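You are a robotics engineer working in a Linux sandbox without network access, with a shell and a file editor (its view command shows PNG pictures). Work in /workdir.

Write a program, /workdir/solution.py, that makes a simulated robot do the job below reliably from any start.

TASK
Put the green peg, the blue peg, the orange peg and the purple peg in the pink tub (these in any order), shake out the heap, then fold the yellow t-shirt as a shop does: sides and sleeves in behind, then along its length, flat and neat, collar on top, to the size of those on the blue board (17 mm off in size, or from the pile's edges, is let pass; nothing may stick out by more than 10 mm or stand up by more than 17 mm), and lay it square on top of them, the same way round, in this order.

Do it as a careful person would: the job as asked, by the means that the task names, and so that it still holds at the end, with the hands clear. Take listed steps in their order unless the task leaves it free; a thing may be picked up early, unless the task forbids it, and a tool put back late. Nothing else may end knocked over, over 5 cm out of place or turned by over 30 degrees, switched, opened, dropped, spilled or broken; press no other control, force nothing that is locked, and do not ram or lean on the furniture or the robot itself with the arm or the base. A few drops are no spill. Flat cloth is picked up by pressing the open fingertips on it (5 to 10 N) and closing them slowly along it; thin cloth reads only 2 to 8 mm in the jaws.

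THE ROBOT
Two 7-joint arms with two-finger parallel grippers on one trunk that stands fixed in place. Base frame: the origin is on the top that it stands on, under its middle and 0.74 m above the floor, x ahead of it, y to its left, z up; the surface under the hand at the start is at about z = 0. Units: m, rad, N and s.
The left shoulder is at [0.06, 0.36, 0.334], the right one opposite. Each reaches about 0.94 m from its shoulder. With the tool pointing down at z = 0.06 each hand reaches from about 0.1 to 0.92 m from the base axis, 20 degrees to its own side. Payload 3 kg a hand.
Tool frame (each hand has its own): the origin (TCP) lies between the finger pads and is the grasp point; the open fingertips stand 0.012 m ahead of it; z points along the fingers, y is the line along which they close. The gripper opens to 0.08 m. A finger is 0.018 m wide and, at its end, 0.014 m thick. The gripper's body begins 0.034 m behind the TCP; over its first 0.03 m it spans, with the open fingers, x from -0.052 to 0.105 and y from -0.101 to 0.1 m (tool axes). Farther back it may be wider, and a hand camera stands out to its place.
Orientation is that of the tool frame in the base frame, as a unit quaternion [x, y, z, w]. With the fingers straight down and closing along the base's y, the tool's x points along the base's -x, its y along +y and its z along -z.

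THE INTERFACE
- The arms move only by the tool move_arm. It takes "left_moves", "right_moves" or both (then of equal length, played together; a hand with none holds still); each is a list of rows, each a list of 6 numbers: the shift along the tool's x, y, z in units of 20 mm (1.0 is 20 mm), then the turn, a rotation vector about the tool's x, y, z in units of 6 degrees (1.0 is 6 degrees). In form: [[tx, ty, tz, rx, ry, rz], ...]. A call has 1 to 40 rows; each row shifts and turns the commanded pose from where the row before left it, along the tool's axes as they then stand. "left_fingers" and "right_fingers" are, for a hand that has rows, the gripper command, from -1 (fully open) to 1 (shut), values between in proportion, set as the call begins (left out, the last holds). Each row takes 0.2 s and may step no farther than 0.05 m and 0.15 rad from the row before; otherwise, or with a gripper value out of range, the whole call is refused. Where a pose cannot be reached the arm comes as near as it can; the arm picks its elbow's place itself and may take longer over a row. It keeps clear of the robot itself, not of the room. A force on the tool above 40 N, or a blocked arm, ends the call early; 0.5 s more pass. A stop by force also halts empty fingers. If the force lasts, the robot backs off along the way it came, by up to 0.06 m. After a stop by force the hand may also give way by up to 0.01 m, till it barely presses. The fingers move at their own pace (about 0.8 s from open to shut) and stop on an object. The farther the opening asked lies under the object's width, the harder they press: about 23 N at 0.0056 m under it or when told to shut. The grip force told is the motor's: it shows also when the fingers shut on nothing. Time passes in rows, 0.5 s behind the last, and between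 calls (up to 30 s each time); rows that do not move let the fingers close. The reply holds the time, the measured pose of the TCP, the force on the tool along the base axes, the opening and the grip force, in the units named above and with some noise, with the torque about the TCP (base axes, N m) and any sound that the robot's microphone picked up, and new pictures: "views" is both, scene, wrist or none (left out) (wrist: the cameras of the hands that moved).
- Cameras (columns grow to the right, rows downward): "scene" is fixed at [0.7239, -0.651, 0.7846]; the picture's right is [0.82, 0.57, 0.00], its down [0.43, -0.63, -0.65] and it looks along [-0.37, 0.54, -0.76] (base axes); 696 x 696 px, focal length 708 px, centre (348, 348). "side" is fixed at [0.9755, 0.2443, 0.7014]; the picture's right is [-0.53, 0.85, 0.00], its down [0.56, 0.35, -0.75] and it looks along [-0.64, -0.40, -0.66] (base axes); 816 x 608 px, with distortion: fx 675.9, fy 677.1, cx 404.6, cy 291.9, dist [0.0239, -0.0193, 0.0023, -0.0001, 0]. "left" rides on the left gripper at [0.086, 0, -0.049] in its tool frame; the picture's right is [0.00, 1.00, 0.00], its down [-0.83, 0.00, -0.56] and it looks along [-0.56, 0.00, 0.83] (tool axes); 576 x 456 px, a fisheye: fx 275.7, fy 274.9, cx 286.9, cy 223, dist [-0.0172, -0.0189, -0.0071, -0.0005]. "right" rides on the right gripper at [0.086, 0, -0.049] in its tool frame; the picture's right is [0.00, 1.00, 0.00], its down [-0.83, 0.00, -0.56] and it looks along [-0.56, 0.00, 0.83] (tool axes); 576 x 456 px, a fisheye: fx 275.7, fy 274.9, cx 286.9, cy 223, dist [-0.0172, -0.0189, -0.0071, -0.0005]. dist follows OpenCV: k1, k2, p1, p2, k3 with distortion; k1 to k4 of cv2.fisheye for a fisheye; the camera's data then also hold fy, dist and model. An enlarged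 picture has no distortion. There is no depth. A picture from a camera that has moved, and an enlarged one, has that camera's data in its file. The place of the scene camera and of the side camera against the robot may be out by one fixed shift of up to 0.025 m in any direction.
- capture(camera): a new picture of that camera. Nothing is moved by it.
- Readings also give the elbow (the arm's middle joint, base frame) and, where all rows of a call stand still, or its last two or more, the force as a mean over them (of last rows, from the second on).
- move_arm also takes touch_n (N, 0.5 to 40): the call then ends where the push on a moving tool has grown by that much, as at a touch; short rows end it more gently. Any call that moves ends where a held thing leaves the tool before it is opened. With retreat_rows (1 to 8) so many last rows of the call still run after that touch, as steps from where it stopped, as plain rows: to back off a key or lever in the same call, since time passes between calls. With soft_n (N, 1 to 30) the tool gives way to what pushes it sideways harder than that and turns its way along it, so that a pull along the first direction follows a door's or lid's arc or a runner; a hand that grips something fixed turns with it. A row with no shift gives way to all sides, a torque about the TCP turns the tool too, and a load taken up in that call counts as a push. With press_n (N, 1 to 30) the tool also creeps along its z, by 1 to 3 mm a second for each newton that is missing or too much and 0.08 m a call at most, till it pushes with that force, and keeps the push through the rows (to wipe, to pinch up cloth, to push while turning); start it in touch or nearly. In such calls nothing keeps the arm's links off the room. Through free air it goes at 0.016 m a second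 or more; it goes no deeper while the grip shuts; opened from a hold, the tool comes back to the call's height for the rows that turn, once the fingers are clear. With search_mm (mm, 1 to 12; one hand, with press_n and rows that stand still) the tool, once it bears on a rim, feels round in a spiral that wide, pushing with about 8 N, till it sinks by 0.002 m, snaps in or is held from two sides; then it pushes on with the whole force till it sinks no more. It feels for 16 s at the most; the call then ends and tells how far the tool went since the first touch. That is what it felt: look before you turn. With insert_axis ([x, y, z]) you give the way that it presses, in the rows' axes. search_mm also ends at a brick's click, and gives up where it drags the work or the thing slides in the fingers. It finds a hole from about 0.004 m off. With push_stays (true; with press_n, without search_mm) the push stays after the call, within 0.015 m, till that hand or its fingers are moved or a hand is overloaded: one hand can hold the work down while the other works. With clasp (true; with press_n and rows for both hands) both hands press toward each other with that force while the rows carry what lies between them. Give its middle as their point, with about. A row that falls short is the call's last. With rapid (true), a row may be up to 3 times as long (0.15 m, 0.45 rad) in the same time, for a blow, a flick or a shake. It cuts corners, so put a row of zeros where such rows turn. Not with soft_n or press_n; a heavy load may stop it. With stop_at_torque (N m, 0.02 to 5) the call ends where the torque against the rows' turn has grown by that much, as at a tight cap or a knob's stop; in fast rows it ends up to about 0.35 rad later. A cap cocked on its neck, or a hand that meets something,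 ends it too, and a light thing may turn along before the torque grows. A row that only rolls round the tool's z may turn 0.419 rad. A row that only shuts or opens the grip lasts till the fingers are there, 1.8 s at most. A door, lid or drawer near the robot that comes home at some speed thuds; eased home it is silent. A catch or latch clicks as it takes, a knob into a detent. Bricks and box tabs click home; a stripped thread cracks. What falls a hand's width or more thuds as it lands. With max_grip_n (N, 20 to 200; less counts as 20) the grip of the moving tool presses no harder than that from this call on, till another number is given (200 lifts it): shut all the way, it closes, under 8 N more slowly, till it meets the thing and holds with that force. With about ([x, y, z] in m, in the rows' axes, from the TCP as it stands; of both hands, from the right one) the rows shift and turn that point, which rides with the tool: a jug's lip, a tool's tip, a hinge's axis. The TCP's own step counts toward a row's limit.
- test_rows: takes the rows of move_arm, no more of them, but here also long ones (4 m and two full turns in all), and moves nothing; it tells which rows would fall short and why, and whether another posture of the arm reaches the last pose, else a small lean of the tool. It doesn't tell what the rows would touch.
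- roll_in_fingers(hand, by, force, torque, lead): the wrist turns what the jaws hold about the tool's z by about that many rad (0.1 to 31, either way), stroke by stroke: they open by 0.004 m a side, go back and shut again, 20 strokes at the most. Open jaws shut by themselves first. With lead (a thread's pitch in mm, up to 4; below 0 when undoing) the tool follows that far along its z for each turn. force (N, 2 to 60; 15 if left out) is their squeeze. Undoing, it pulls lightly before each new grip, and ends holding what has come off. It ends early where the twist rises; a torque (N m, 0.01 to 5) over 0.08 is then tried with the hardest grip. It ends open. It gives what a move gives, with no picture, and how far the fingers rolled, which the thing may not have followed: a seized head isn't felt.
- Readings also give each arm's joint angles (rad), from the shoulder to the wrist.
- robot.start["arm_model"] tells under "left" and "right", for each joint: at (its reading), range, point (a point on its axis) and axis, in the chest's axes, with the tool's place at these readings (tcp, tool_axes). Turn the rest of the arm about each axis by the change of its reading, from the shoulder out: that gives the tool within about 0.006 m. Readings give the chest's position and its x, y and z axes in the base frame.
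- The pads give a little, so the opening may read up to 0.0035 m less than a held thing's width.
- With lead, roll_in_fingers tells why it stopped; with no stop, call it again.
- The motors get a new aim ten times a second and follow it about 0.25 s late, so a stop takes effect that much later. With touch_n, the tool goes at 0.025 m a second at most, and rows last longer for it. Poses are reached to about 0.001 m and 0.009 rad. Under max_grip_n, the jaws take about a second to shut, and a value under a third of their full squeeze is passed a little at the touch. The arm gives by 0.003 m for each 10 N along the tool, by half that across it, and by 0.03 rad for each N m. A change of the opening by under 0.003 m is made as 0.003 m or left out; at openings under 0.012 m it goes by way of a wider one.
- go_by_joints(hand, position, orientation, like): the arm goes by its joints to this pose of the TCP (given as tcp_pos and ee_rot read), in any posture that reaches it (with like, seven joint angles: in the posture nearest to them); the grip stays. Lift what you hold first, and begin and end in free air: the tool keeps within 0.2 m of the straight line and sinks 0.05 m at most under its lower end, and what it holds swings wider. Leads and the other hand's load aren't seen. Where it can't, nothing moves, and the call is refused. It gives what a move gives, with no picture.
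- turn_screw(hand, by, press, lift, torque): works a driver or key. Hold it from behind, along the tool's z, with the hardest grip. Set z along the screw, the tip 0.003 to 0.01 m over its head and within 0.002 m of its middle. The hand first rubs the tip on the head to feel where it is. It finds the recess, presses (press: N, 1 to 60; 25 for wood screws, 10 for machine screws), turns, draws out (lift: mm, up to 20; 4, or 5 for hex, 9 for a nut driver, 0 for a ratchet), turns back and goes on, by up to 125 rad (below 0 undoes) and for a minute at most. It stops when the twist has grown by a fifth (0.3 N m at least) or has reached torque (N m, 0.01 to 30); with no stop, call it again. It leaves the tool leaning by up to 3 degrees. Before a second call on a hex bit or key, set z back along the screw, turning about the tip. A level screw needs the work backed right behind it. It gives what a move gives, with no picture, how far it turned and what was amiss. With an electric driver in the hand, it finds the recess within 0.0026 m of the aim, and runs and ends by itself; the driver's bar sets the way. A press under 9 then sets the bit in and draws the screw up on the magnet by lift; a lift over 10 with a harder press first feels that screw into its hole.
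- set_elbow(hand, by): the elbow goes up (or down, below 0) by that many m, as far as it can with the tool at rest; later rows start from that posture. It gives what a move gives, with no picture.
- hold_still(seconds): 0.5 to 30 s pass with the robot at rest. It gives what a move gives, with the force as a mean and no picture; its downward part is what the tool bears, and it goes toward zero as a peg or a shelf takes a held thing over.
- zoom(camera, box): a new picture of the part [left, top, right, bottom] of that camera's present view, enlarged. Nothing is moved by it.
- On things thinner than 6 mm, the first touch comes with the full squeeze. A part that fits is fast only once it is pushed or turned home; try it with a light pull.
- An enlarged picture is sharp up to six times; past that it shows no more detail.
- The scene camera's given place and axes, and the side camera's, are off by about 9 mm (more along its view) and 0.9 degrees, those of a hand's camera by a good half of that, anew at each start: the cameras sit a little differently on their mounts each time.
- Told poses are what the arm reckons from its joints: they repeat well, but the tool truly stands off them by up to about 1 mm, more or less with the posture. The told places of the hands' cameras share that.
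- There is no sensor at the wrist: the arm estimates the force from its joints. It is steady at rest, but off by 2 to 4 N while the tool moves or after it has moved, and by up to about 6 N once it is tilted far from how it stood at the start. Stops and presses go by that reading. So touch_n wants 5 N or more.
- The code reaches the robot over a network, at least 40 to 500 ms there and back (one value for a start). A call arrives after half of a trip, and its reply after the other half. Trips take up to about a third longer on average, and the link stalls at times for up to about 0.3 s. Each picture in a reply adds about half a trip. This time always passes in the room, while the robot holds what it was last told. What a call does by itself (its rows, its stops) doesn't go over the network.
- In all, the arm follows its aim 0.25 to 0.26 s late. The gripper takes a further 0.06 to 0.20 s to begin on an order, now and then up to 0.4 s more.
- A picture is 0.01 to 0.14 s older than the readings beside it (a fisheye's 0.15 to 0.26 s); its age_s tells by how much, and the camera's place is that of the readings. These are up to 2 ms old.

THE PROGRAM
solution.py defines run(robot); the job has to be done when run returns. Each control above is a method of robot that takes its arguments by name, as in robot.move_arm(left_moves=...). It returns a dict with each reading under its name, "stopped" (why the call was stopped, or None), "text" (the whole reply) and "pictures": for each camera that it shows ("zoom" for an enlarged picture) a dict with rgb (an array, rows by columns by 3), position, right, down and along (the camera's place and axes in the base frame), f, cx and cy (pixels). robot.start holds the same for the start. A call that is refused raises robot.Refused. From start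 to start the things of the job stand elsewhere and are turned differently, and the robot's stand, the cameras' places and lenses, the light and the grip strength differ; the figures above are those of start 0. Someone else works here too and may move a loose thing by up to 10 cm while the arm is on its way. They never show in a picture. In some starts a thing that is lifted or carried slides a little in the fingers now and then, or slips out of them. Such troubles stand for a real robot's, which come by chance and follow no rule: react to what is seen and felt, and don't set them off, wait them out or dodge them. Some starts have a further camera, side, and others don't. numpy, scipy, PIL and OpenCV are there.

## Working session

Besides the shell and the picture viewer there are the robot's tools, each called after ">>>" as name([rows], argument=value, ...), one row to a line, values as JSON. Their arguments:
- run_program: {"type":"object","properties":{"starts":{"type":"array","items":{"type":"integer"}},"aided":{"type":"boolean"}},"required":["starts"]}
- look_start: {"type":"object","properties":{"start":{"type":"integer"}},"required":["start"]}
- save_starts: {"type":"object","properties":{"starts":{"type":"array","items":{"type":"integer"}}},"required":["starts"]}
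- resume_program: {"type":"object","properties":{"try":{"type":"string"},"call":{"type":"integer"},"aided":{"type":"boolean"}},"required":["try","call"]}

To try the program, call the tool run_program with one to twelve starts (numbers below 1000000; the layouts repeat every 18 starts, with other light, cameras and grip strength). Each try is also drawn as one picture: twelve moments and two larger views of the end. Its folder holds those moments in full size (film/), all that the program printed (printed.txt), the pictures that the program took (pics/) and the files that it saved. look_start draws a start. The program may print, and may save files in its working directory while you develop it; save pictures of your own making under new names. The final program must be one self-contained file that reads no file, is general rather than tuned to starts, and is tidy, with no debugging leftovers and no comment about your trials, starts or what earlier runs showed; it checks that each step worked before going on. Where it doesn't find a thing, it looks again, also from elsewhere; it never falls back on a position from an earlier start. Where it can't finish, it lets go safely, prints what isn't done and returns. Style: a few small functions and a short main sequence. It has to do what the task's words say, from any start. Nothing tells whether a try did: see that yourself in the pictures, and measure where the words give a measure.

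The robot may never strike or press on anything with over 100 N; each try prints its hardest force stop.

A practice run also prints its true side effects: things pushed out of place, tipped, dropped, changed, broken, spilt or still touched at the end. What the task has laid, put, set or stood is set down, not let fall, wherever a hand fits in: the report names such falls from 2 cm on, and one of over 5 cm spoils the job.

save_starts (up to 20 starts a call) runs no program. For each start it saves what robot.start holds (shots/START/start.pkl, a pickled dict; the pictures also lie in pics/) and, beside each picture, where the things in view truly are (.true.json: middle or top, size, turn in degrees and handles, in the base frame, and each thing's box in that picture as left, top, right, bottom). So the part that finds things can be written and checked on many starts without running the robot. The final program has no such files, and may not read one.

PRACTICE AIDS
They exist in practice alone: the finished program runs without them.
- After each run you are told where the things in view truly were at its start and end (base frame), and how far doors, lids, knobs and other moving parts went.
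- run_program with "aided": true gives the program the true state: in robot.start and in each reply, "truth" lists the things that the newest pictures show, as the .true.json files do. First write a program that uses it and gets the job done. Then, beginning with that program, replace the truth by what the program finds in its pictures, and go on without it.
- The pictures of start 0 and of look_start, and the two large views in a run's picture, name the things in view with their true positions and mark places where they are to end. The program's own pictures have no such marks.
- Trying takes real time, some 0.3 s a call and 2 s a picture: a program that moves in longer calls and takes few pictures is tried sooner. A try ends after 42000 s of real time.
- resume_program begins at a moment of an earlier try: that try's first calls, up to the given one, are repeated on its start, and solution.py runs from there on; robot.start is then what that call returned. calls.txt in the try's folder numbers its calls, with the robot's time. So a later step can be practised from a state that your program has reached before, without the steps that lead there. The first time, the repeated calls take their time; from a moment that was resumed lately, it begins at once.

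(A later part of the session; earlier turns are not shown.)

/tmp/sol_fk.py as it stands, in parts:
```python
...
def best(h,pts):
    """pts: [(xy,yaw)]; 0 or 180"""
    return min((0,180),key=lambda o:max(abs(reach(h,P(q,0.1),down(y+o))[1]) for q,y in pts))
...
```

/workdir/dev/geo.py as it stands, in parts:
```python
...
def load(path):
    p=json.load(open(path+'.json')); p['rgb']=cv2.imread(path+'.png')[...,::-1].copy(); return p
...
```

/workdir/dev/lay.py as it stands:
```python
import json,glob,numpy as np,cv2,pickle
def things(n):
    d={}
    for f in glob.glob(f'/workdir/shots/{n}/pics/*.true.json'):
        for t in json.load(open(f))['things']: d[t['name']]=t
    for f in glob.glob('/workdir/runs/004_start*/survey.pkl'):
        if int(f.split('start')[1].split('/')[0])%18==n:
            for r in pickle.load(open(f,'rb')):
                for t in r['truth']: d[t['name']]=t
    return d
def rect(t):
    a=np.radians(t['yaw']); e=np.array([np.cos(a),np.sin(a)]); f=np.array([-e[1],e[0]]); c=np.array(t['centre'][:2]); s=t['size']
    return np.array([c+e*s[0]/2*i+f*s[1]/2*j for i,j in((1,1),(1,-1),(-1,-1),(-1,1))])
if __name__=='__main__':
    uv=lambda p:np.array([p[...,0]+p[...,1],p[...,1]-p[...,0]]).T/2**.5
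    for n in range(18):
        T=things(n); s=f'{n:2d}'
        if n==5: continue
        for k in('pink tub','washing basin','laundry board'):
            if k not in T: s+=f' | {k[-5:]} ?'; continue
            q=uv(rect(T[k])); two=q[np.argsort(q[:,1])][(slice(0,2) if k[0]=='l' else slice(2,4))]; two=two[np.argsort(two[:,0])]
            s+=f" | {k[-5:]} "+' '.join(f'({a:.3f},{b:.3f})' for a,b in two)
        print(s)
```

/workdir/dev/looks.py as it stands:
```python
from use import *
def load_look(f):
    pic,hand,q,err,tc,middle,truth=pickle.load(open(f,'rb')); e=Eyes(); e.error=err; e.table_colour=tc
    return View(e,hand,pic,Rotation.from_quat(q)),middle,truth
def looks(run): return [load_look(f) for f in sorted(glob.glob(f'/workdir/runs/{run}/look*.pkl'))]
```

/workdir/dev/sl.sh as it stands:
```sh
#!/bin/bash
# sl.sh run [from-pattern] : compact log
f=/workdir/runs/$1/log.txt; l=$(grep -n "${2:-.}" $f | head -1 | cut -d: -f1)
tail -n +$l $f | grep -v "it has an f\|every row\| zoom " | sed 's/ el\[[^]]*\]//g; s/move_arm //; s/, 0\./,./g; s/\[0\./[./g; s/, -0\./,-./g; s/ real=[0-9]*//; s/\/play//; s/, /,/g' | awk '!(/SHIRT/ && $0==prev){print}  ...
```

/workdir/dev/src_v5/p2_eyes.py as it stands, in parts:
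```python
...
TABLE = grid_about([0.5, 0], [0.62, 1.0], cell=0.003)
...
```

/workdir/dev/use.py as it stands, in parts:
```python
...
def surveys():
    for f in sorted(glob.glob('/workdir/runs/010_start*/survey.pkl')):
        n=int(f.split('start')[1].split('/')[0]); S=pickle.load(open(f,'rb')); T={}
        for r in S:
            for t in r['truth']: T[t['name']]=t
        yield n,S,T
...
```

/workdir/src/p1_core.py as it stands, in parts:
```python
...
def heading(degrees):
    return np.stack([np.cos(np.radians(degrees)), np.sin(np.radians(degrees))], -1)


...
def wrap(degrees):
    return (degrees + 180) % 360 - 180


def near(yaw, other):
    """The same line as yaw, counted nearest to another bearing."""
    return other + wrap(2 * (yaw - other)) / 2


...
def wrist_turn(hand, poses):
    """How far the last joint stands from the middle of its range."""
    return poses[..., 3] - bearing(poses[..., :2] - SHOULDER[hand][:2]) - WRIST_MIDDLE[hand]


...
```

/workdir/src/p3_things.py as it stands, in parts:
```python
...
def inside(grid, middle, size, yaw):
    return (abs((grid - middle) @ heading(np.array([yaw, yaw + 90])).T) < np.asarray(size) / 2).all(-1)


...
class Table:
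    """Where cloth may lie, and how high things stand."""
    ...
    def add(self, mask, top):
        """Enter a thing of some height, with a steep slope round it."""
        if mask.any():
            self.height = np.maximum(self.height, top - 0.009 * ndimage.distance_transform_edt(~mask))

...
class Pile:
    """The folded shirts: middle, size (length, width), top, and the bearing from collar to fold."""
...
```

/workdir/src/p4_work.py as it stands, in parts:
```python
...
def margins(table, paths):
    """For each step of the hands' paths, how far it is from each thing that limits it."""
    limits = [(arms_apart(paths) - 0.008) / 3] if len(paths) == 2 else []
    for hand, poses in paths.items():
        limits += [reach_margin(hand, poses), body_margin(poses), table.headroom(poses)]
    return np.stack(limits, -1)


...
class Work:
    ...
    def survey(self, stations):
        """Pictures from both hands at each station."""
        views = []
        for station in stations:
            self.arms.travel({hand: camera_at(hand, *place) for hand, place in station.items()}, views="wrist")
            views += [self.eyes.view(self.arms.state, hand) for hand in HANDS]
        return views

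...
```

View /workdir/dev/v/a.jpg

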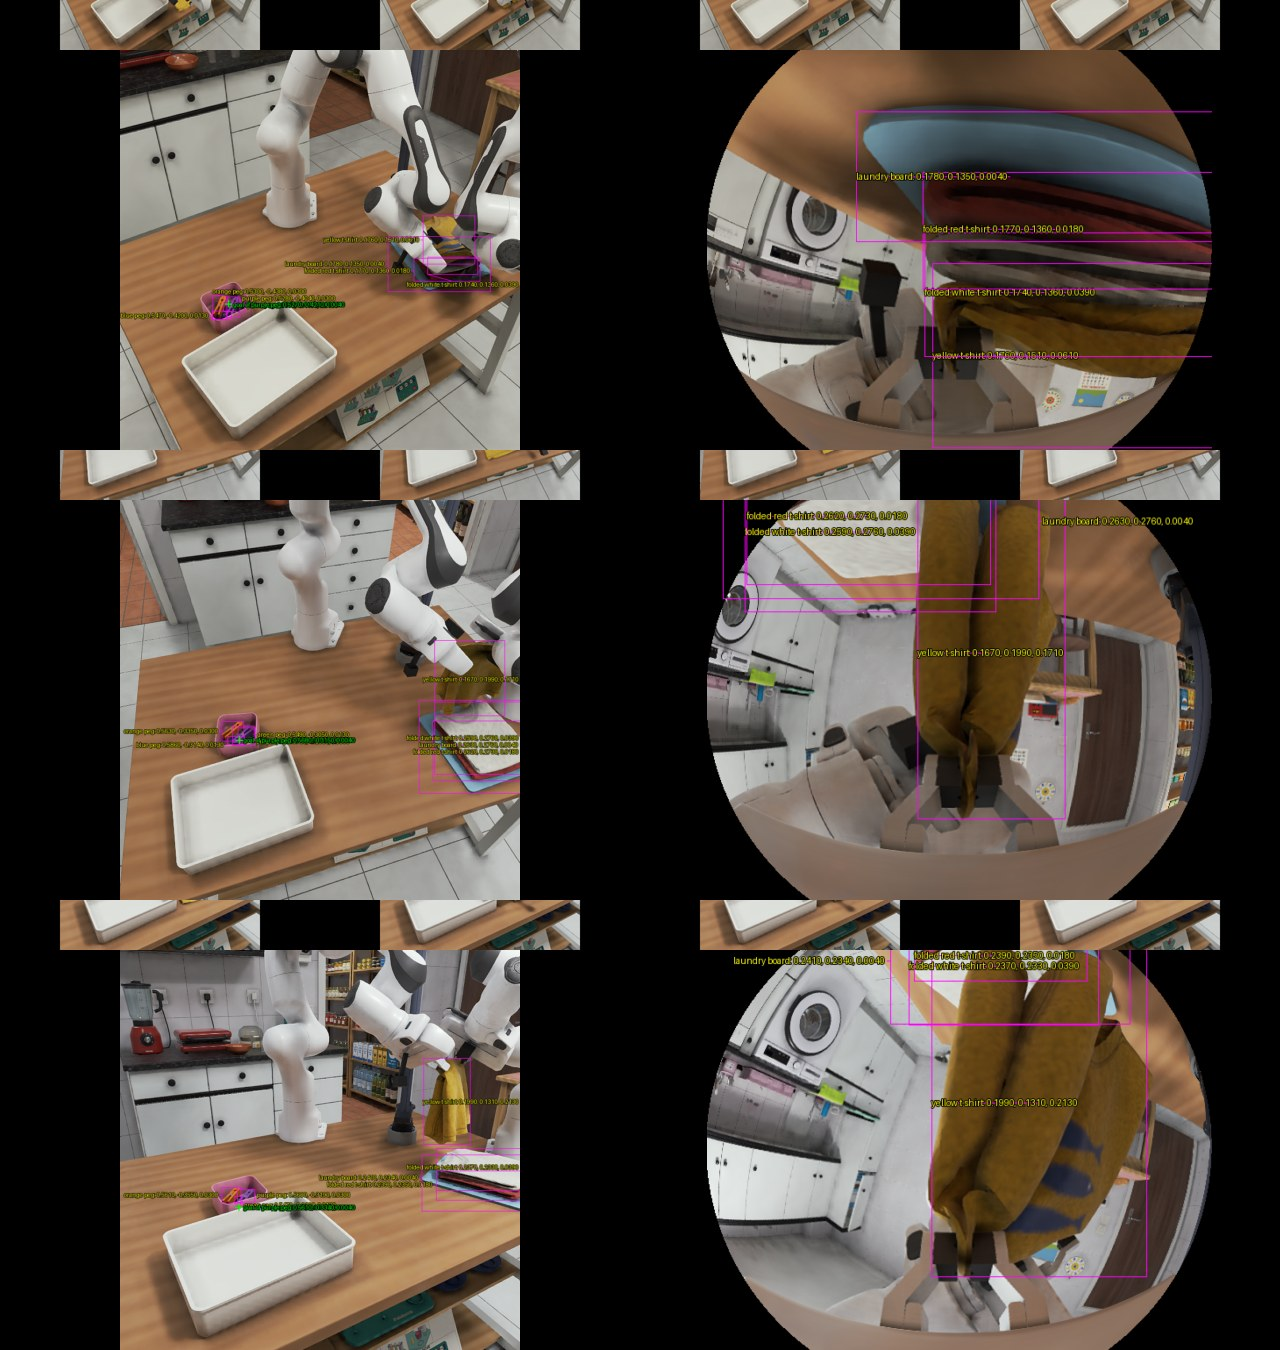

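```bash
cd /workdir; grep -n "SHIRT" runs/012_start153/log.txt | tail -12 | cut -c1-420; grep -n "fold_length\|length" runs/012_start153/log.txt | cut -c1-260 | head -20; echo; dev/sl.sh 018_start182 "NEXT stack" | grep -v "stops so" | cut -c1-420 | head -30; cat dev/t_stack.py dev/dry.py dev/x6.py dev/use.py
```

```text
193:      SHIRT {'centre': [0.365, -0.055, 0.012], 'corners': [[0.551, 0.064, 0.004], [0.425, 0.164, 0.002], [0.21, -0.174, 0.009], [0.344, -0.238, 0.009]], 'top_z': 0.043, 'own_corners': [[0.478, 0.096, 0.009], [0.459, 0.122, 0.009], [0.337, -0.165, 0.001], [0.309, -0.146, 0.018]], 'lies_open': 0.42, 'neck': [0.253, -0.204, 0.003]}
195:      SHIRT {'centre': [0.212, -0.254, 0.161], 'corners': [[0.221, -0.157, 0.075], [0.114, -0.209, 0.096], [0.198, -0.33, 0.051], [0.299, -0.294, 0.204]], 'top_z': 0.271, 'own_corners': [[0.259, -0.237, 0.071], [0.181, -0.213, 0.049], [0.217, -0.26, 0.099], [0.197, -0.283, 0.104]], 'lies_open': 0.14, 'neck': [0.16, -0.296, 0.053]}
197:      SHIRT {'centre': [0.317, -0.108, 0.021], 'corners': [[0.441, -0.095, 0.023], [0.315, -0.006, 0.014], [0.181, -0.115, 0.023], [0.336, -0.234, 0.015]], 'top_z': 0.053, 'own_corners': [[0.32, -0.155, 0.002], [0.233, -0.126, 0.003], [0.295, -0.15, 0.009], [0.28, -0.165, 0.016]], 'lies_open': 0.26, 'neck': [0.224, -0.198, 0.004]}
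202:      SHIRT {'centre': [0.316, -0.108, 0.021], 'corners': [[0.445, -0.092, 0.02], [0.326, 0.002, 0.018], [0.18, -0.111, 0.022], [0.333, -0.236, 0.013]], 'top_z': 0.055, 'own_corners': [[0.319, -0.155, 0.002], [0.232, -0.124, 0.003], [0.293, -0.15, 0.008], [0.277, -0.165, 0.013]], 'lies_open': 0.27, 'neck': [0.22, -0.196, 0.003]}
205:      SHIRT {'centre': [0.316, -0.108, 0.021], 'corners': [[0.445, -0.092, 0.02], [0.326, 0.002, 0.018], [0.18, -0.111, 0.022], [0.333, -0.236, 0.013]], 'top_z': 0.055, 'own_corners': [[0.319, -0.155, 0.002], [0.232, -0.124, 0.003], [0.293, -0.15, 0.008], [0.277, -0.165, 0.013]], 'lies_open': 0.27, 'neck': [0.22, -0.196, 0.003]}
207:      SHIRT {'centre': [0.316, -0.108, 0.021], 'corners': [[0.445, -0.092, 0.02], [0.326, 0.002, 0.018], [0.18, -0.111, 0.022], [0.333, -0.236, 0.013]], 'top_z': 0.055, 'own_corners': [[0.319, -0.155, 0.002], [0.232, -0.124, 0.003], [0.293, -0.15, 0.008], [0.277, -0.165, 0.013]], 'lies_open': 0.27, 'neck': [0.22, -0.196, 0.003]}
210:      SHIRT {'centre': [0.316, -0.108, 0.021], 'corners': [[0.445, -0.092, 0.02], [0.326, 0.002, 0.018], [0.18, -0.111, 0.022], [0.333, -0.236, 0.013]], 'top_z': 0.055, 'own_corners': [[0.319, -0.155, 0.002], [0.232, -0.124, 0.003], [0.293, -0.15, 0.008], [0.277, -0.165, 0.013]], 'lies_open': 0.27, 'neck': [0.22, -0.196, 0.003]}
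219:      SHIRT {'centre': [0.318, -0.106, 0.019], 'corners': [[0.44, -0.087, 0.023], [0.326, 0.004, 0.018], [0.185, -0.113, 0.027], [0.334, -0.231, 0.017]], 'top_z': 0.05, 'own_corners': [[0.319, -0.155, 0.002], [0.234, -0.126, 0.003], [0.295, -0.149, 0.009], [0.279, -0.161, 0.016]], 'lies_open': 0.26, 'neck': [0.223, -0.192, 0.008]}
221:      SHIRT {'centre': [0.159, 0.191, 0.179], 'corners': [[0.221, 0.268, 0.097], [0.084, 0.248, 0.103], [0.081, 0.147, 0.086], [0.191, 0.106, 0.1]], 'top_z': 0.296, 'own_corners': [[0.186, 0.186, 0.102], [0.182, 0.243, 0.064], [0.161, 0.183, 0.109], [0.137, 0.178, 0.102]], 'lies_open': 0.15, 'neck': [0.081, 0.147, 0.086]}
223:      SHIRT {'centre': [0.252, 0.281, 0.072], 'corners': [[0.374, 0.302, 0.058], [0.272, 0.387, 0.066], [0.125, 0.282, 0.067], [0.268, 0.15, 0.053]], 'top_z': 0.11, 'own_corners': [[0.227, 0.224, 0.053], [0.174, 0.26, 0.053], [0.216, 0.237, 0.056], [0.208, 0.224, 0.071]], 'lies_open': 0.24, 'neck': [0.168, 0.194, 0.077]}
228:      SHIRT {'centre': [0.251, 0.28, 0.072], 'corners': [[0.374, 0.301, 0.058], [0.269, 0.387, 0.067], [0.124, 0.281, 0.064], [0.268, 0.15, 0.052]], 'top_z': 0.111, 'own_corners': [[0.227, 0.224, 0.052], [0.174, 0.26, 0.053], [0.216, 0.236, 0.055], [0.208, 0.223, 0.07]], 'lies_open': 0.25, 'neck': [0.167, 0.193, 0.075]}
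231:      SHIRT {'centre': [0.251, 0.28, 0.072], 'corners': [[0.374, 0.301, 0.058], [0.269, 0.387, 0.067], [0.124, 0.281, 0.064], [0.268, 0.15, 0.052]], 'top_z': 0.111, 'own_corners': [[0.227, 0.224, 0.052], [0.174, 0.26, 0.053], [0.216, 0.236, 0.055], [0.208, 0.223, 0.07]], 'lies_open': 0.25, 'neck': [0.167, 0.193, 0.075]}
190:126 move_arm fold_length/pinch/follow/play t=345.2 real=4292  | l5 [0.3298, -0.0078, 0.0284] [-36, -22, 0] F[1.1, 1.4, 1.5] g0.0405 0.1 el[0.3, 0.31, 0.55] | r5 [0.4275, -0.0788, 0.0289] [144, -22, 0] F[0.3, -1.3, -0.5] g0.0395 0.0 el[0.16, -0.13, 0.55]
191:127 move_arm do_shirt/fold_length/pinch/play t=347.6 real=4381  | l8 [0.3337, -0.0106, 0.0169] [-36, -22, 0] F[1.8, 0.6, 6.0] g0.0403 0.1 el[0.31, 0.31, 0.54] | r8 [0.4236, -0.0754, 0.0169] [144, -22, 0] F[2.2, -2.4, 5.9] g0.0395 0.0 el[0.16, -0.13, 0.54]
192:128 move_arm fold_length/pinch/shut/play t=350.9 real=4459  | l2 [0.3346, -0.0109, 0.0164] [-36, -22, 0] F[-2.6, 10.1, 38.2] g0.004 27.7 el[0.31, 0.31, 0.54] | r2 [0.4235, -0.0747, 0.0167] [144, -22, 0] F[0.3, -2.2, 8.8] g0.0034 23.0 el[0.15, -0.13, 0.54]
194:129 move_arm fold_length/lay_snapped/follow/play t=355.4 real=4544  | l10 [0.1813, -0.2168, 0.2614] [-35, -22, -30] F[0.9, -0.7, 0.3] g0.0038 26.4 el[0.25, 0.3, 0.59] | r10 [0.278, -0.2867, 0.2628] [145, -17, 0] F[1.2, -1.7, -0.9] g0.0034 21.8 el[-0.07, -0

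   NEXT stack yaw 40.9 len 0.450 middle [ 0.403 -0.07 ] front True Site(hem=array([.59 ,.054]),yaw=40,middle=array([ 0.42147022,-.08741327]))
122 look/go/travel t=371.0  | l11 [.3004,.6596,.3206] [0,0,0] F[1.0,.3,-1.4] g0.0156 0.1 | r11 [.327,.2284,.3435] [13,22,0] F[.7,.7,-1.1] g0.0158 0.0
      SHIRT {'centre': [.389,-.083,.008],'corners': [[.503,.132,.009],[.192,-.142,.007],[.302,-.274,.012],[.62,.001,.013]],'top_z': 0.031,'own_corners': [[.57,.054,.002],[.535,.096,.002],[.328,-.164,.007],[.325,-.154,.012]],'lies_open': 0.5,'neck': [.248,-.221,.002]}
   PILE [.237  0.2103] [.218 0.18 ] 34.7 TRUE ([.23,.206,.039],126.0)
124 ready/go/travel t=377.7  | l24 [.3565,-.0158,.1008] [-49,-18,0] F[-2.4,1.3,-1.4] g0.0355 0.0 | r24 [.4503,-.124,.1] [131,-18,0] F[-0.2,.5,-.3] g0.0348 0.0
125 test_rows plan_logged/approach/ready/shortfall t=None 
   PLAN #1 lack 0.000 cost 1 cpu 0.5
       left [[.357,-.015,.1,-49,-18,0],[.357,-.015,.012,-49,-18,0],[.357,-.015,.08,-49,-17,0],[.357,-.015,.3,-49,-16,0],[.226,.093,.306,-49,-2,-26],[.096,.2,.312,-55,36,-47],[.1,.203,.272,-56,39,-48],[.145,.234,.217,-54,36,-43],[.195,.268,.162,-54,26,-46],[.24,.299,.112,-55,21,-47],[.277,.325,.085,-55,19,-48],[.31,.348,.085,-55,19,-48],[.31,.348,.172,-55,18,-47]]
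       right [[.451,-.123,.1,131,-18,0],[.451,-.123,.012,131,-18,0],[.451,-.123,.08,131,-17,0],[.451,-.123,.3,131,-17,-1],[.315,-.021,.306,125,-28,-8],[.178,.081,.312,123,-36,-14],[.182,.084,.272,123,-39,-15],[.227,.116,.217,123,-36,-16],[.277,.15,.162,124,-31,-14],[.322,.181,.112,124,-28,-12],[.359,.207,.085,124,-27,-12],[.392,.229,.085,124,-27,-11],[.42,.188,.172,125,-26,-10]]
126 stack/pinch/follow t=379.6  | l5 [.3568,-.0151,.018] [-49,-18,0] F[-1.9,1.4,6.4] g0.0355 0.1 | r5 [.4516,-.1232,.017] [131,-18,0] F[-1.6,-.9,3.5] g0.0348 0.0
127 stack/pinch/shut t=382.7  | l3 [.3576,-.0145,.0177] [-49,-18,0] F[-1.5,4.1,7.6] g0.0026 26.1 | r3 [.4521,-.1229,.017] [131,-18,0] F[1.1,.8,4.0] g0.0046 23.9
      SHIRT {'centre': [.39,-.082,.008],'corners': [[.488,.124,.007],[.201,-.132,.009],[.312,-.266,.012],[.609,-.008,.015]],'top_z': 0.028,'own_corners': [[.56,.043,.002],[.523,.086,.002],[.336,-.157,.006],[.332,-.147,.011]],'lies_open': 0.47,'neck': [.258,-.212,.002]}
128 fold_shirt/stack/follow t=387.5  | l19 [.0963,.2009,.3099] [-56,36,-47] F[-0.2,-.8,-.7] g0.0024 25.0 | r19 [.1773,.0822,.31] [123,-36,-14] F[-0.9,3.0,-2.6] g0.0046 23.8
129 stack/lay_down/follow t=388.5  | l1 [.1002,.2024,.2724] [-56,39,-47] F[.6,-.8,1.2] g0.0024 24.7 | r1 [.1831,.0847,.2723] [123,-38,-15] F[-1.7,2.9,-1.9] g0.0046 23.7
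      SHIRT {'centre': [.129,.157,.167],'corners': [[.092,.262,.081],[.008,.23,.098],[.142,.058,.078],[.229,.126,.081]],'top_z': 0.281,'own_corners': [[.177,.127,.07],[.082,.261,.077],[.08,.217,.098],[.124,.167,.113]],'lies_open': 0.12,'neck': [.143,.13,.054]}
130 lay_down/lay_down/follow t=391.5  | l9 [.276,.326,.0838] [-55,20,-48] F[-0.5,.2,-.9] g0.0024 24.6 | r9 [.3579,.2062,.0857] [124,-27,-12] F[-2.3,.8,-1.0] g0.0046 23.7
      SHIRT {'centre': [.234,.216,.061],'corners': [[.255,.344,.068],[.083,.261,.068],[.228,.064,.052],[.371,.201,.061]],'top_z': 0.091,'own_corners': [[.207,.13,.056],[.121,.245,.011],[.129,.238,.062],[.182,.195,.061]],'lies_open': 0.34,'neck': [.165,.114,.051]}
131 lay_down/lay_down/follow t=394.5  | l10 [.3091,.3477,.1719] [-55,19,-47] F[-0.9,1.3,-.2] g0.0204 0.0 | r10 [.4206,.1886,.1724] [125,-26,-11] F[-0.3,1.2,-.6] g0.0204 0.1
132 look/go/travel t=399.8  | l23 [.3018,.6608,.3187] [0,0,0] F[-1.2,1.2,-.6] g0.0204 0.2 | r23 [.3266,.2308,.3427] [13,22,0] F[.5,.1,-1.2] g0.0204 0.0
      SHIRT {'centre': [.234,.216,.06],'corners': [[.256,.345,.063],[.083,.261,.068],[.227,.064,.051],[.378,.219,.07]],'top_z': 0.084,'own_corners': [[.207,.13,.056],[.121,.244,.011],[.129,.238,.062],[.182,.195,.06]],'lies_open': 0.35,'neck': [.165,.114,.051]}
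134 sideways/go/travel t=405.9  | l24 [.3756,.3067,.1697] [-145,-15,0] F[-0.6,2.3,-.6] g0.0204 0.1 | r24 [.3787,-.58,.3198] [15,0,0] F[.6,.0,-1.9] g0.0204 0.1
135 ready/go/travel t=412.4  | l24 [.3,.6605,.3195] [0,0,0] F[.9,1.1,-.4] g0.0799 0.0 | r24 [.3227,.2362,.1328] [35,0,0] F[.1,.1,-.3] g0.0797 0.0
136 test_rows plan_logged/approach/ready/shortfall t=None 
   PLAN #1 lack 0.000 cost 0 cpu 0.2
       right [[.323,.236,.132,35,0,0],[.323,.236,.084,35,0,0],[.323,.236,.132,35,0,0],[.291,.282,.132,35,0,0],[.291,.282,.084,35,0,0],[.291,.282,.132,35,0,0]]
137 follow t=416.5  | r16 [.2915,.2814,.1311] [35,0,0] F[.5,.7,-.7] g0.0797 0.0
138 look/go/travel t=419.0  | l9 [.3,.6601,.3199] [0,0,0] F[-1.8,1.0,-1.3] g0.0799 0.1 | r9 [.3271,.2291,.3429] [13,22,1] F[-0.3,1.1,-1.2] g0.0797 0.1
      SHIRT {'centre': [.234,.216,.059],'corners': [[.257,.347,.058],[.083,.261,.068],[.227,.064,.051],[.378,.219,.07]],'top_z': 0.084,'own_corners': [[.207,.13,.056],[.121,.244,.011],[.129,.238,.062],[.182,.195,.06]],'lies_open': 0.35,'neck': [.165,.114,.051]}
140 ready/go/travel t=422.1  | l9 [.3,.6604,.3198] [0,0,0] F[.4,2.5,.2] g0.0799 0.0 | r9 [.2036,.1532,.1317] [35,2,0] F[.7,.7,-.4] g0.0797 0.0
141 test_rows plan_logged/approach/ready/shortfall t=None 
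import use,time
from use import *
SV={n%18:T for n,S,T in surveys()}
class R: pass
only=[int(a) for a in sys.argv[1:] if a.isdigit()]
for n in only or range(18):
    if n==5: continue
    t={**things(n),**SV.get(n,{})}
    if 'laundry board' not in t: print(n,'?'); continue
    w=t['laundry board']
    pile=Pile.__new__(Pile); pile.middle=np.array(w["centre"][:2]); pile.yaw=near(w["yaw"]-90,45); pile.size=np.array([.229,.189])
    tab=Table.__new__(Table); tab.height=np.zeros(TABLE.shape[:2]); tab.add(inside(TABLE,pile.middle,pile.size+0.01,pile.yaw),pile.top)
    s=Outline.__new__(Outline); yaw=45; s.points=grid_about(pile.middle+0.05*heading(yaw)-0.31*heading(yaw+90),[.224,.091],yaw).reshape(-1,2); s.turn_to(yaw)
    t0=time.time(); best=None
    for i,p in enumerate(stack_plans(tab,s,pile)):
        if best is None or p.lack<best[1].lack-0.001: best=(i,p)
        if p.lack<0.002: break
    i,p=best; P=interpolate(part(p.ways,3))
    print(n,pile.middle,round(pile.yaw),'#%d lack %.3f cost %.0f t %.0f'%(i,p.lack,p.cost,time.time()-t0),'apart %.3f'%arms_apart(P).min(),'wrist',[norm(arm_joints(h,P[h])[0]).min().round(3).item() for h in HANDS],'body %.3f'%min(body_margin(P[h]).min() for h in HANDS),
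      {h[0]:[tuple(q[3:].round().astype(int).tolist()) for q in p.ways[h][[6,10]]] for h in HANDS},flush=True)
import use,time,traceback
from use import *
class Robot:
    class Refused(Exception): pass
    def __init__(s,start): s.start=s.r=dict(start); s.n=0; s.t=0
    def move_arm(s,**k):
        s.n+=1; r=s.r=dict(s.r); r['text']=''; r['stopped']='touch' if 'touch_n' in k else None; m=3 if k.get('rapid') else 1
        L=[len(k[h+'_moves']) for h in HANDS if h+'_moves' in k]; assert len(set(L))==1 and 1<=L[0]<=40,L
        for h in HANDS:
            p,R=np.array(r[h+'_tcp_pos']),Rotation.from_quat(r[h+'_ee_rot']); bad=None
            for i,row in enumerate(k.get(h+'_moves',[])[:(2 if 'touch_n' in k and len(L)==2 else 40)]):
                t,w=np.array(row[:3])*0.02,np.radians(np.array(row[3:])*6)
                assert norm(t)<=0.05*m and norm(w)<=0.15*m,('step',s.n,h,i,t,w)
                p=p+R.apply(t); R=R*Rotation.from_rotvec(w); q=unwound(h,np.r_[p,(R*DOWN.inv()).as_euler('ZYX',degrees=True)])[None]
                mm=[reach_margin(h,q)[0]+0.008,body_margin(q)[0]+0.005,s.work.table.headroom(q)[0]+0.002]
                if min(mm)<0 and (bad is None or min(mm)<bad[0]): bad=(round(min(mm),3),['reach','body','head'][int(np.argmin(mm))],i,q[0].round(2).tolist())
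            if bad: print('   !!',s.n,[f.name for f in traceback.extract_stack()][-5:-2],h,bad)
            r[h+'_tcp_pos']=p; r[h+'_ee_rot']=R.as_quat(); r[h+'_elbow']=[0,0,1]
            if h+'_fingers' in k: r[h+'_finger_gap']=max(0.004,0.04*(1-k[h+'_fingers'])); r[h+'_grip_force']=30*(k[h+'_fingers']==1)
        s.t+=0.2*L[0]+0.8; return r
    def test_rows(s,**k):
        assert all(len(v)<=40 and norm(np.array(v)[:,:3]).sum()*0.02<4 for v in k.values()); return {'text':''}
    def zoom(s,**k): return {'pictures':{'zoom':s.r['pictures']['left']}}
def poly(P,origin,yaw):
    P=np.array(P); g=grid_about([0,0],0.5,0); m=np.zeros(g.shape[:2],'u1')
    cv2.fillPoly(m,[((P-g[0,0])/CELL)[:,::-1].round().astype('i4')],1); return origin+g[m>0]@heading(np.array([yaw,yaw+90]))
sym=lambda H:H+[(a,-c) for a,c in H[::-1]]
half=[(0,.156),(-.26,.156),(-.27,.2),(-.33,.2),(-.39,.125),(-.446,.055)]; cut=[(0,.092),(-.42,.092),(-.446,.055)]
only=[int(a) for a in sys.argv[1:] if a.isdigit()]; verbose='v' in sys.argv
for a in sys.argv[1:]:
    if '=' in a: K[a.split('=')[0]]=eval(a.split('=')[1])
plan=Work.approach; look=Work.look; cs=choose_site; PileReal=Pile
for n,S,T in surveys():
    if only and n%18 not in only: continue
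    rb=Robot(S[-1]); w=rb.work=Work(rb); V=[w.eyes.view(r,h) for r in S for h in HANDS]; st=dict(k=-1,t=time.time())
    def best_view(middle): g=grid_about(middle,0.15,0,0.01); return min(V,key=lambda v:np.isnan(v.shows(g,0,'table')).mean()*5+norm(v.mount()[0][:2]-middle))
    def lk(s,middle,*a): look(s,middle,*a); return best_view(middle)
    def site(t): st['site']=cs(t); return st['site']
    def see(work,middle,yaw):
        work.look(middle); k=st['k']=st['k']+1; hem,ax,_=st['site']; st['t']=time.time()
        if k==0: st['heap']=Outline(best_view(middle),middle,yaw); return st['heap']
        s=Outline.__new__(Outline); s.front_up=True; W=st['ways']
        if k==1:
            far=st['heap'].tip(st['heap'].long_axis()+180); L=norm(middle-far)+0.015
            s.points=poly([(L,.02),(L,-.02),(0,-.1),(-L,-.03),(-L,.03),(0,.1)],middle,bearing(middle-far))
        elif k==2: s.points=poly(sym([(0,.154),(-.25,.156),(-.27,.2),(-.3,.2)]),hem-0.05*heading(ax)+0.03*heading(ax+90)*K.get('off',1),ax+11)
        elif k==3: s.points=poly(sym(half),hem,ax)
        else:
            d=W['left'][-2][:2]-W['left'][1][:2]
            if k==4: st['side']=np.sign(d@heading(ax+90)); st['shift']=d-0.04*unit(d)
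            s.points=poly((cut+[(a,-c) for a,c in half[::-1]] if k==4 else sym(cut))*np.array([1,st['side']]),hem+st['shift'],ax)
        s.middle=s.points.mean(0); s.turn_to(yaw); return s
    def pl(s,plans,opening):
        seen=[]
        def gen():
            for p in plans: seen.append(p); yield p
        W=st['ways']=plan(s,gen(),opening); p=[p for p in seen if p.ways is W][0]; name=sys._getframe(2).f_code.co_name
        if verbose or p.lack>0.002 or name=='stack': print('  ',name,'#%d lack %.3f cost %.0f t %.1f'%(len(seen),p.lack,p.cost,time.time()-st['t']),{h[0]:[tuple((q[3:].round().astype(int)).tolist()) for q in (W[h] if verbose else W[h][[1,3,7,10]] if name=='stack' else W[h][1:2])] for h in W})
        return W
    Work.look=lk; Work.approach=pl; use.see_shirt=see; use.choose_site=site; use.Pile=lambda views,before=None: before or PileReal(views)
    w.arms.table=Table(V); tub=find_tub(V)
    print(n%18,[(lambda r:(r[0][0],r[1][1,3:].round().tolist(),r[1][4,4:].round().tolist()))(peg_way(w,sightings_of(V,c)[0][1:],tub,i)) for i,c in enumerate(PEGS)] if 'p' in sys.argv else '')
    if 'p' in sys.argv: continue
    K['rounds']=6; fold_shirt(w,V)
    try: w.go({})
    except Trouble as e: print('   END',e)
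    print('   calls',rb.n,'time %.0f'%rb.t)
# air rehearsal of the cloth moves, empty hands
DEV['shots'] = False; DEV['limit'] = 900; PINCH_Z = 0.035
def check_hold(arms, hands): pass
Arms.shut = lambda s, hands, **k: None
Arms.holds = lambda s, hand: False
_laying = laying
def laying(end, travel, drop, yaw, z, *a): return _laying(end, travel, drop, yaw, max(z, 0.035), *a)
def poly(P, origin, yaw):
    P = np.array(P); g = grid_about([0, 0], 0.5, 0); m = np.zeros(g.shape[:2], 'u1')
    cv2.fillPoly(m, [((P - g[0, 0]) / CELL)[:, ::-1].round().astype('i4')], 1)
    s = Outline.__new__(Outline); s.front_up = True; s.points = origin + g[m > 0] @ heading(np.array([yaw, yaw + 90])); s.middle = s.points.mean(0); s.turn_to(yaw); return s
def MAIN(robot):
    work = Work(robot); S = []; views = []
    for st in SURVEY: views += work.survey([st]); S.append(work.arms.state)
    pickle.dump(S, open('survey.pkl', 'wb'))
    work.eyes.calibrate([(view, colour, middle) for colour in PEGS for view, middle, _ in sightings_of(views, colour)])
    print('pegs', len(loose_pegs(views)), 'tub', find_tub(views) is not None)
    work.pile = Pile(views); work.arms.table = Table(views, work.pile); site = choose_site(work.table); log(site); hem, ax, _ = site
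    sym = lambda H: H + [(a, -c) for a, c in H[::-1]]
    half = [(0, .156), (-.26, .156), (-.27, .2), (-.33, .2), (-.39, .125), (-.446, .055)]; cut = [(0, .092), (-.42, .092), (-.446, .055)]
    side = [1]; _sp = side_plans; last = {}
    app = Work.approach
    def app2(s, *a): last['W'] = app(s, *a); return last['W']
    Work.approach = app2
    for k, step in enumerate((lay_flat, fold_first_side, fold_second_side, stack)):
        if k == 0: shirt = poly(sym([(0, .154), (-.25, .156), (-.27, .2), (-.3, .2)]), hem - 0.03 * heading(ax) + 0.025 * heading(ax + 90), ax + 10); shirt.turn_to(ax)
        elif k == 1: shirt = poly(sym(half), hem - 0.005 * heading(ax), ax)
        else:
            if k == 2: W = last['W']; d = W['left'][-2][:2] - W['left'][1][:2]; side = np.sign(d @ heading(ax + 90)); shift = d - 0.045 * unit(d)
            shirt = poly((cut + [(a, -c) for a, c in half[::-1]] if k == 2 else sym(cut)) * np.array([1, side]), hem + shift, ax)
        n0 = DEV['n']
        try: work.go({'right': camera_at('right', np.r_[site.middle, 0.5], 40)}); step(work, shirt, site); print(step.__name__, DEV['n'] - n0, end='; ')
        except Trouble as e: print(step.__name__, 'FAIL', DEV['n'], e, end='; '); work.let_go()
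    work.go({})
import sys,glob,pickle,numpy as np,cv2
sys.path.insert(0,'/workdir/dev')
exec(''.join(open(f).read() for f in sorted(glob.glob('/workdir/src/p[0-9]_*.py'))))
from lay import things,rect
def save(n,im): cv2.imwrite(n,np.ascontiguousarray(im[...,::-1]))
def surveys():
    for f in sorted(glob.glob('/workdir/runs/010_start*/survey.pkl')):
        n=int(f.split('start')[1].split('/')[0]); S=pickle.load(open(f,'rb')); T={}
        for r in S:
            for t in r['truth']: T[t['name']]=t
        yield n,S,T
def ortho(view,grid,z): return np.nan_to_num(view.sample(view.picture['rgb'].astype('f4'),grid,z)).astype('u1')
def label(im,t):
    im=np.ascontiguousarray(im); cv2.putText(im,str(t),(3,14),0,.45,(0,0,0),3); cv2.putText(im,str(t),(3,14),0,.45,(255,255,255),1); return im
def tile(ims,cols):
    H=max(i.shape[0] for i in ims); W=max(i.shape[1] for i in ims); ims=[np.pad(i,((0,H-i.shape[0]),(0,W-i.shape[1]),(0,0))) for i in ims]
    ims+= [ims[0]*0]*(-len(ims)%cols); return np.vstack([np.hstack(ims[i:i+cols]) for i in range(0,len(ims),cols)])
```

```bash
cd /workdir
cat > dev/t_tw.py <<'E'
import use,time
from use import *
SV={n%18:T for n,S,T in surveys()}
def pile_of(n):
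    t={**things(n),**SV.get(n,{})}
    w=t['laundry board']; pile=Pile.__new__(Pile); pile.middle=np.array(w["centre"][:2]); pile.yaw=near(w["yaw"]-90,45); pile.size=np.array([.229,.189])
    tab=Table.__new__(Table); tab.height=np.zeros(TABLE.shape[:2]); tab.add(inside(TABLE,pile.middle,pile.size+0.01,pile.yaw),pile.top)
    return pile,tab
if __name__=='__main__':
  for n in range(18):
    try: pile,tab=pile_of(n)
    except KeyError: print(n,'?'); continue
    out=[]
    for along,z in ((-.11,.26),(-.02,.16),(.09,.085)):
        xy=pile.middle+along*heading(pile.yaw)+0.058*heading(pile.yaw+90); best=[]
        for flip in (0,1):
            G=np.array([(dy,p,r) for dy in (-10,0,10) for p in range(-20,61,5) for r in range(-90,91,10)],float)  # p inward lean, r forward
            P=np.zeros((len(G),6)); P[:,:2]=xy; P[:,2]=z
            s=1 if flip else -1
            P[:,3]=pile.yaw-90*s+G[:,0]; P[:,4]=s*G[:,1]; P[:,5]=-s*G[:,2]
            P[:,3]+=wrap(wrist_turn('left',P))-wrist_turn('left',P)
            ok=margins(tab,{'left':P}).min(1)>0.004
            g=G[ok]
            if len(g):
                m=g[g[:,1]==g[:,1].min()]; best.append('%3d r%3d..%3d'%(m[0,1],m[:,2].min(),m[:,2].max()))
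            else: best.append('      none     ')
        out.append(' / '.join(best))
    print('%2d'%n,pile.middle,'%3d'%pile.yaw,' | '.join(out))
E
cd dev; python3 t_tw.py
```

```text
 0 [0.266 0.258]  43 -20 r-90..-90 /  15 r-40..-40 |  -5 r-90..-90 / -20 r 60.. 80 | -20 r 30.. 60 / -20 r 30.. 60
1 ?
 2 [0.234 0.206]  35 -20 r-90..-60 / -20 r-90..-60 |  -5 r-90..-90 / -20 r 70.. 80 | -20 r 40.. 60 / -20 r 40.. 60
 3 [0.172 0.154]  28 -20 r-90..-40 / -20 r-90..-40 | -20 r-80..-70 / -20 r-80..-80 |  30 r 10.. 10 / -20 r 50.. 60
 4 [0.178 0.135]  30 -20 r-50..-30 / -20 r-50..-30 | -20 r-80..-60 / -20 r-80..-60 |  30 r-10.. 10 / -20 r 50.. 60
 5 [0.545 0.562] -18 -20 r-90.. 90 / -20 r-70.. 90 | -20 r-80.. 80 / -20 r-60.. 80 | -20 r-30.. 30 / -20 r-30.. 30
 6 [0.268 0.242]  46 -20 r-80..-80 / -20 r-80..-80 | -20 r-80..-80 / -20 r 70.. 80 | -20 r 40.. 60 / -20 r 40.. 60
 7 [0.27 0.24]  42 -20 r-90..-90 / -20 r-90.. 90 |  -5 r-90..-90 / -20 r 60.. 80 | -20 r 30.. 60 / -20 r 30.. 60
 8 [0.174 0.151]  26 -20 r-90..-40 / -20 r-90..-40 | -20 r-80..-70 / -10 r-80..-70 |  30 r 10.. 10 / -20 r 50.. 60
 9 [0.263 0.276]  47 -20 r-90..-90 /  15 r-50..-40 |   5 r-90..-90 / -20 r 70.. 80 | -20 r 40.. 60 / -20 r 40.. 60
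10 ?
11 [0.218 0.205]  70  -5 r-20..-10 / -20 r-90..-80 | -20 r-80..-70 / -20 r-80..-70 |       none      /  45 r-20.. 50
12 [0.237 0.199]  41 -20 r-80..-60 / -20 r-70..-60 |  -5 r-90..-90 / -10 r 70.. 80 |  30 r  0.. 10 / -20 r 40.. 60
13 [0.241 0.234]  70 -20 r-90..-80 / -20 r-90..-70 | -20 r-80..-60 / -20 r-80..-60 |       none      /  25 r 50.. 60
14 ?
15 ?
16 ?
17 [0.206 0.199]  22 -20 r-90..-70 / -20 r-90..-70 |  40 r 20.. 30 / -20 r 70.. 80 | -20 r 40.. 60 / -20 r 40.. 60
```

```bash
cd /workdir/dev; cat > t_tw2.py <<'E'
from t_tw import *
for n in (0,2,3,9,11,12,13,17):
    pile,tab=pile_of(n)
    for along,z in ((-.11,.26),(-.06,.2)):
      for flip in (1,0):
        xy=pile.middle+along*heading(pile.yaw)+0.055*heading(pile.yaw+90); best=[]
        for r in range(-90,91,15):
            G=np.array([(dy,p,r) for dy in (0,) for p in range(-20,71,5)],float)
            P=np.zeros((len(G),6)); P[:,:2]=xy; P[:,2]=z
            s=1 if flip else -1
            P[:,3]=pile.yaw-90*s+G[:,0]; P[:,4]=s*G[:,1]; P[:,5]=-s*G[:,2]
            P[:,3]+=wrap(wrist_turn('left',P))-wrist_turn('left',P)
            g=G[margins(tab,{'left':P}).min(1)>0.004]
            best.append('%3d'%g[:,1].min() if len(g) else '  .')
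        print('%2d'%n,along,'camout' if flip else 'camin ',' '.join(best))
print('               ',' '.join('%3d'%r for r in range(-90,91,15)))
E
python3 t_tw2.py; python3 - <<'E'
import pickle
S=pickle.load(open('/workdir/runs/010_start108/survey.pkl','rb'))
import glob
f=glob.glob('/workdir/shots/*/start.pkl')[0]; s=pickle.load(open(f,'rb'))
import pprint; pprint.pprint(s['arm_model']['left'],width=200)
E
```

```text
 0 -0.11 camout   .   .   .  35  25  25  30  30  35  35  40  55   .
 0 -0.11 camin    .   .   .  35  25  25  30  30  35  35  40  55   .
 0 -0.06 camout   .   .  40  40  40  40  40  40  35  30  25  10  -5
 0 -0.06 camin    .   .  40  40  40  40  40  40  35  45  50  55   .
 2 -0.11 camout -20 -20 -15   .  40  20  25  30  35  40  45   .   .
 2 -0.11 camin  -20 -20 -15   .  40  20  25  30  35  40  45   .   .
 2 -0.06 camout  15   .   .  55  35  35  35  35  35  35  30  25  30
 2 -0.06 camin  -20   .   .  55  35  35  35  35  35  40  45  50   .
 3 -0.11 camout  50   . -20 -20   .   .  20  25  35  45  60   .   .
 3 -0.11 camin   35 -20 -20 -20   0   .  20  25  35  45  60   .   .
 3 -0.06 camout  40 -20 -10   .   .  30  35  35  40  40  45  55   .
 3 -0.06 camin  -20 -20 -10   .   .  30  35  35  40  40  45  55   .
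 9 -0.11 camout   .   .   .  20  25  30  30  35  35  40  45   .   .
 9 -0.11 camin    .   .   .  20  25  30  30  35  35  40  45   .   .
 9 -0.06 camout   .   .  45  45  45  45  45  40  40  35  30  30   .
 9 -0.06 camin    .   .  45  45  45  45  45  40  40  45  50  55   .
11 -0.11 camout   .  10  10   5   5 -10  15  30  45  70   .   .   .
11 -0.11 camin    .  50  30  10   5 -10  15  30  45  70   .   .   .
11 -0.06 camout   .  10   5   5   5  20  35  45  55  65   .   .   .
11 -0.06 camin    .  10   5   5   5  20  35  45  55  65   .   .   .
12 -0.11 camout   .   . -20  60  30  15  20  25  30  40  50   .   .
12 -0.11 camin    .   . -20  60  30  15  20  25  30  40  50   .   .
12 -0.06 camout   .   .   .  35  25  30  35  35  35  35  35  35  30
12 -0.06 camin    .   .   .  35  25  30  35  35  35  35  45  50   .
13 -0.11 camout -20   0   0   0  -5   0  15  30  45  60   .   .   .
13 -0.11 camin   30   0   0   0  -5   0  15  30  45  60   .   .   .
13 -0.06 camout -20   0   0 -10  15  25  35  40  50  60   .   .   .
13 -0.06 camin  -20   0   0 -10  15  25  35  40  50  60   .   .   .
17 -0.11 camout -20 -20  10  20   .  30  30  35  40  40  50   .   .
17 -0.11 camin  -20 -20  10  20   .  30  30  35  40  40  50   .   .
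17 -0.06 camout   .   .   .   .  70  45  45  40  40  35  30  35   .
17 -0.06 camin  -20   .   .   .  70  45  45  40  40  45  50  55   .
                -90 -75 -60 -45 -30 -15   0  15  30  45  60  75  90
{'at': [0.6915, 0.15621, 0.05707, 2.04204, -0.011, 0.94335, 0.75503],
 'axis': [[0.0, 0.0, -1.0], [0.6377, 0.7702, 0.0], [-0.1199, 0.0992, -0.9878], [0.6801, 0.7331, -0.0089], [-0.59, 0.5545, 0.5869], [0.6848, 0.7287, 0.0], [-0.0003, 0.0002, 1.0]],
 'point': [[0.06, 0.36, 0.0], [0.06, 0.36, 0.0], [0.0979, 0.3286, 0.3122], [0.1575, 0.2731, 0.2994], [0.42, 0.0277, 0.1408], [0.42, 0.0277, 0.1408], [0.4842, -0.0326, 0.0338]],
 'range': [[-2.86234, 2.86234], [-1.72788, 1.72788], [-2.86234, 2.86234], [0.10472, 3.03687], [-2.86234, 2.86234], [-0.57596, 3.12414], [-3.64774, 2.07694]],
 'slides': [False, False, False, False, False, False, False],
 'tcp': [0.4842, -0.0326, -0.0662],
 'tool_axes': [[-1.0, -0.0006, -0.0003], [-0.0006, 1.0, -0.0002], [0.0003, -0.0002, -1.0]]}
```

```bash
cd /workdir; cat dev/t_looks.py; for s in 198 219 202 207 209 211; do ls runs/020_start$s/look* | xargs -n1 basename | tr '\n' ' '; echo; done
```

```text
from looks import *
# t_looks.py run yaw half first [last]: ortho tiles of the looks, 1 px = 1.25 mm
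ims=[]
for spec in sys.argv[4:]:
    run,sel=spec.split(':'); L=looks(run)
    for i in map(int,sel.split(',')):
        if i>=len(L): continue
        v,m,t=L[i]; c=np.array(t['centre'][:2]) if t and norm(np.array(t['centre'][:2])-m)<0.15 else m
        g=grid_about(c,float(sys.argv[2]),float(sys.argv[1]),float(sys.argv[2])/190); z=t['centre'][2] if t and c is not m else 0.05
        im=np.ascontiguousarray(ortho(v,g,z)[::-1,::-1]); s=0.05*190/float(sys.argv[2])
        for k in range(-8,9):
            p=int(round(190+k*s)); cv2.line(im,(p,375),(p,380),(255,255,255),1); cv2.line(im,(0,p),(5,p),(255,255,255),1)
        ims.append(label(im,f"{run[-3:]}:{i} top {t.get('top_z')}"))
save('v/a.jpg',tile(ims,int(sys.argv[3])))
look042.pkl look044.pkl look052.pkl look068.pkl look078.pkl look086.pkl look094.pkl look096.pkl 
look042.pkl look044.pkl look052.pkl look066.pkl look076.pkl look085.pkl look092.pkl look099.pkl 
look042.pkl look044.pkl look052.pkl look065.pkl look077.pkl look086.pkl look096.pkl look098.pkl 
look042.pkl look044.pkl look052.pkl look065.pkl look075.pkl look083.pkl look091.pkl look093.pkl 
look045.pkl look047.pkl look055.pkl look068.pkl look078.pkl look086.pkl look095.pkl look097.pkl look108.pkl look110.pkl 
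look042.pkl look044.pkl look052.pkl look065.pkl look075.pkl look084.pkl look095.pkl look097.pkl 
```

```bash
cd /workdir/dev; python3 t_looks.py 47 0.26 5 020_start198:4 020_start202:4 020_start207:4 020_start209:4 020_start211:4 020_start198:5 020_start202:5 020_start207:5 020_start209:5 020_start211:5 020_start198:6 020_start202:6 020_start207:6 020_start209:6 020_start211:6
```

```text
(no output)
```

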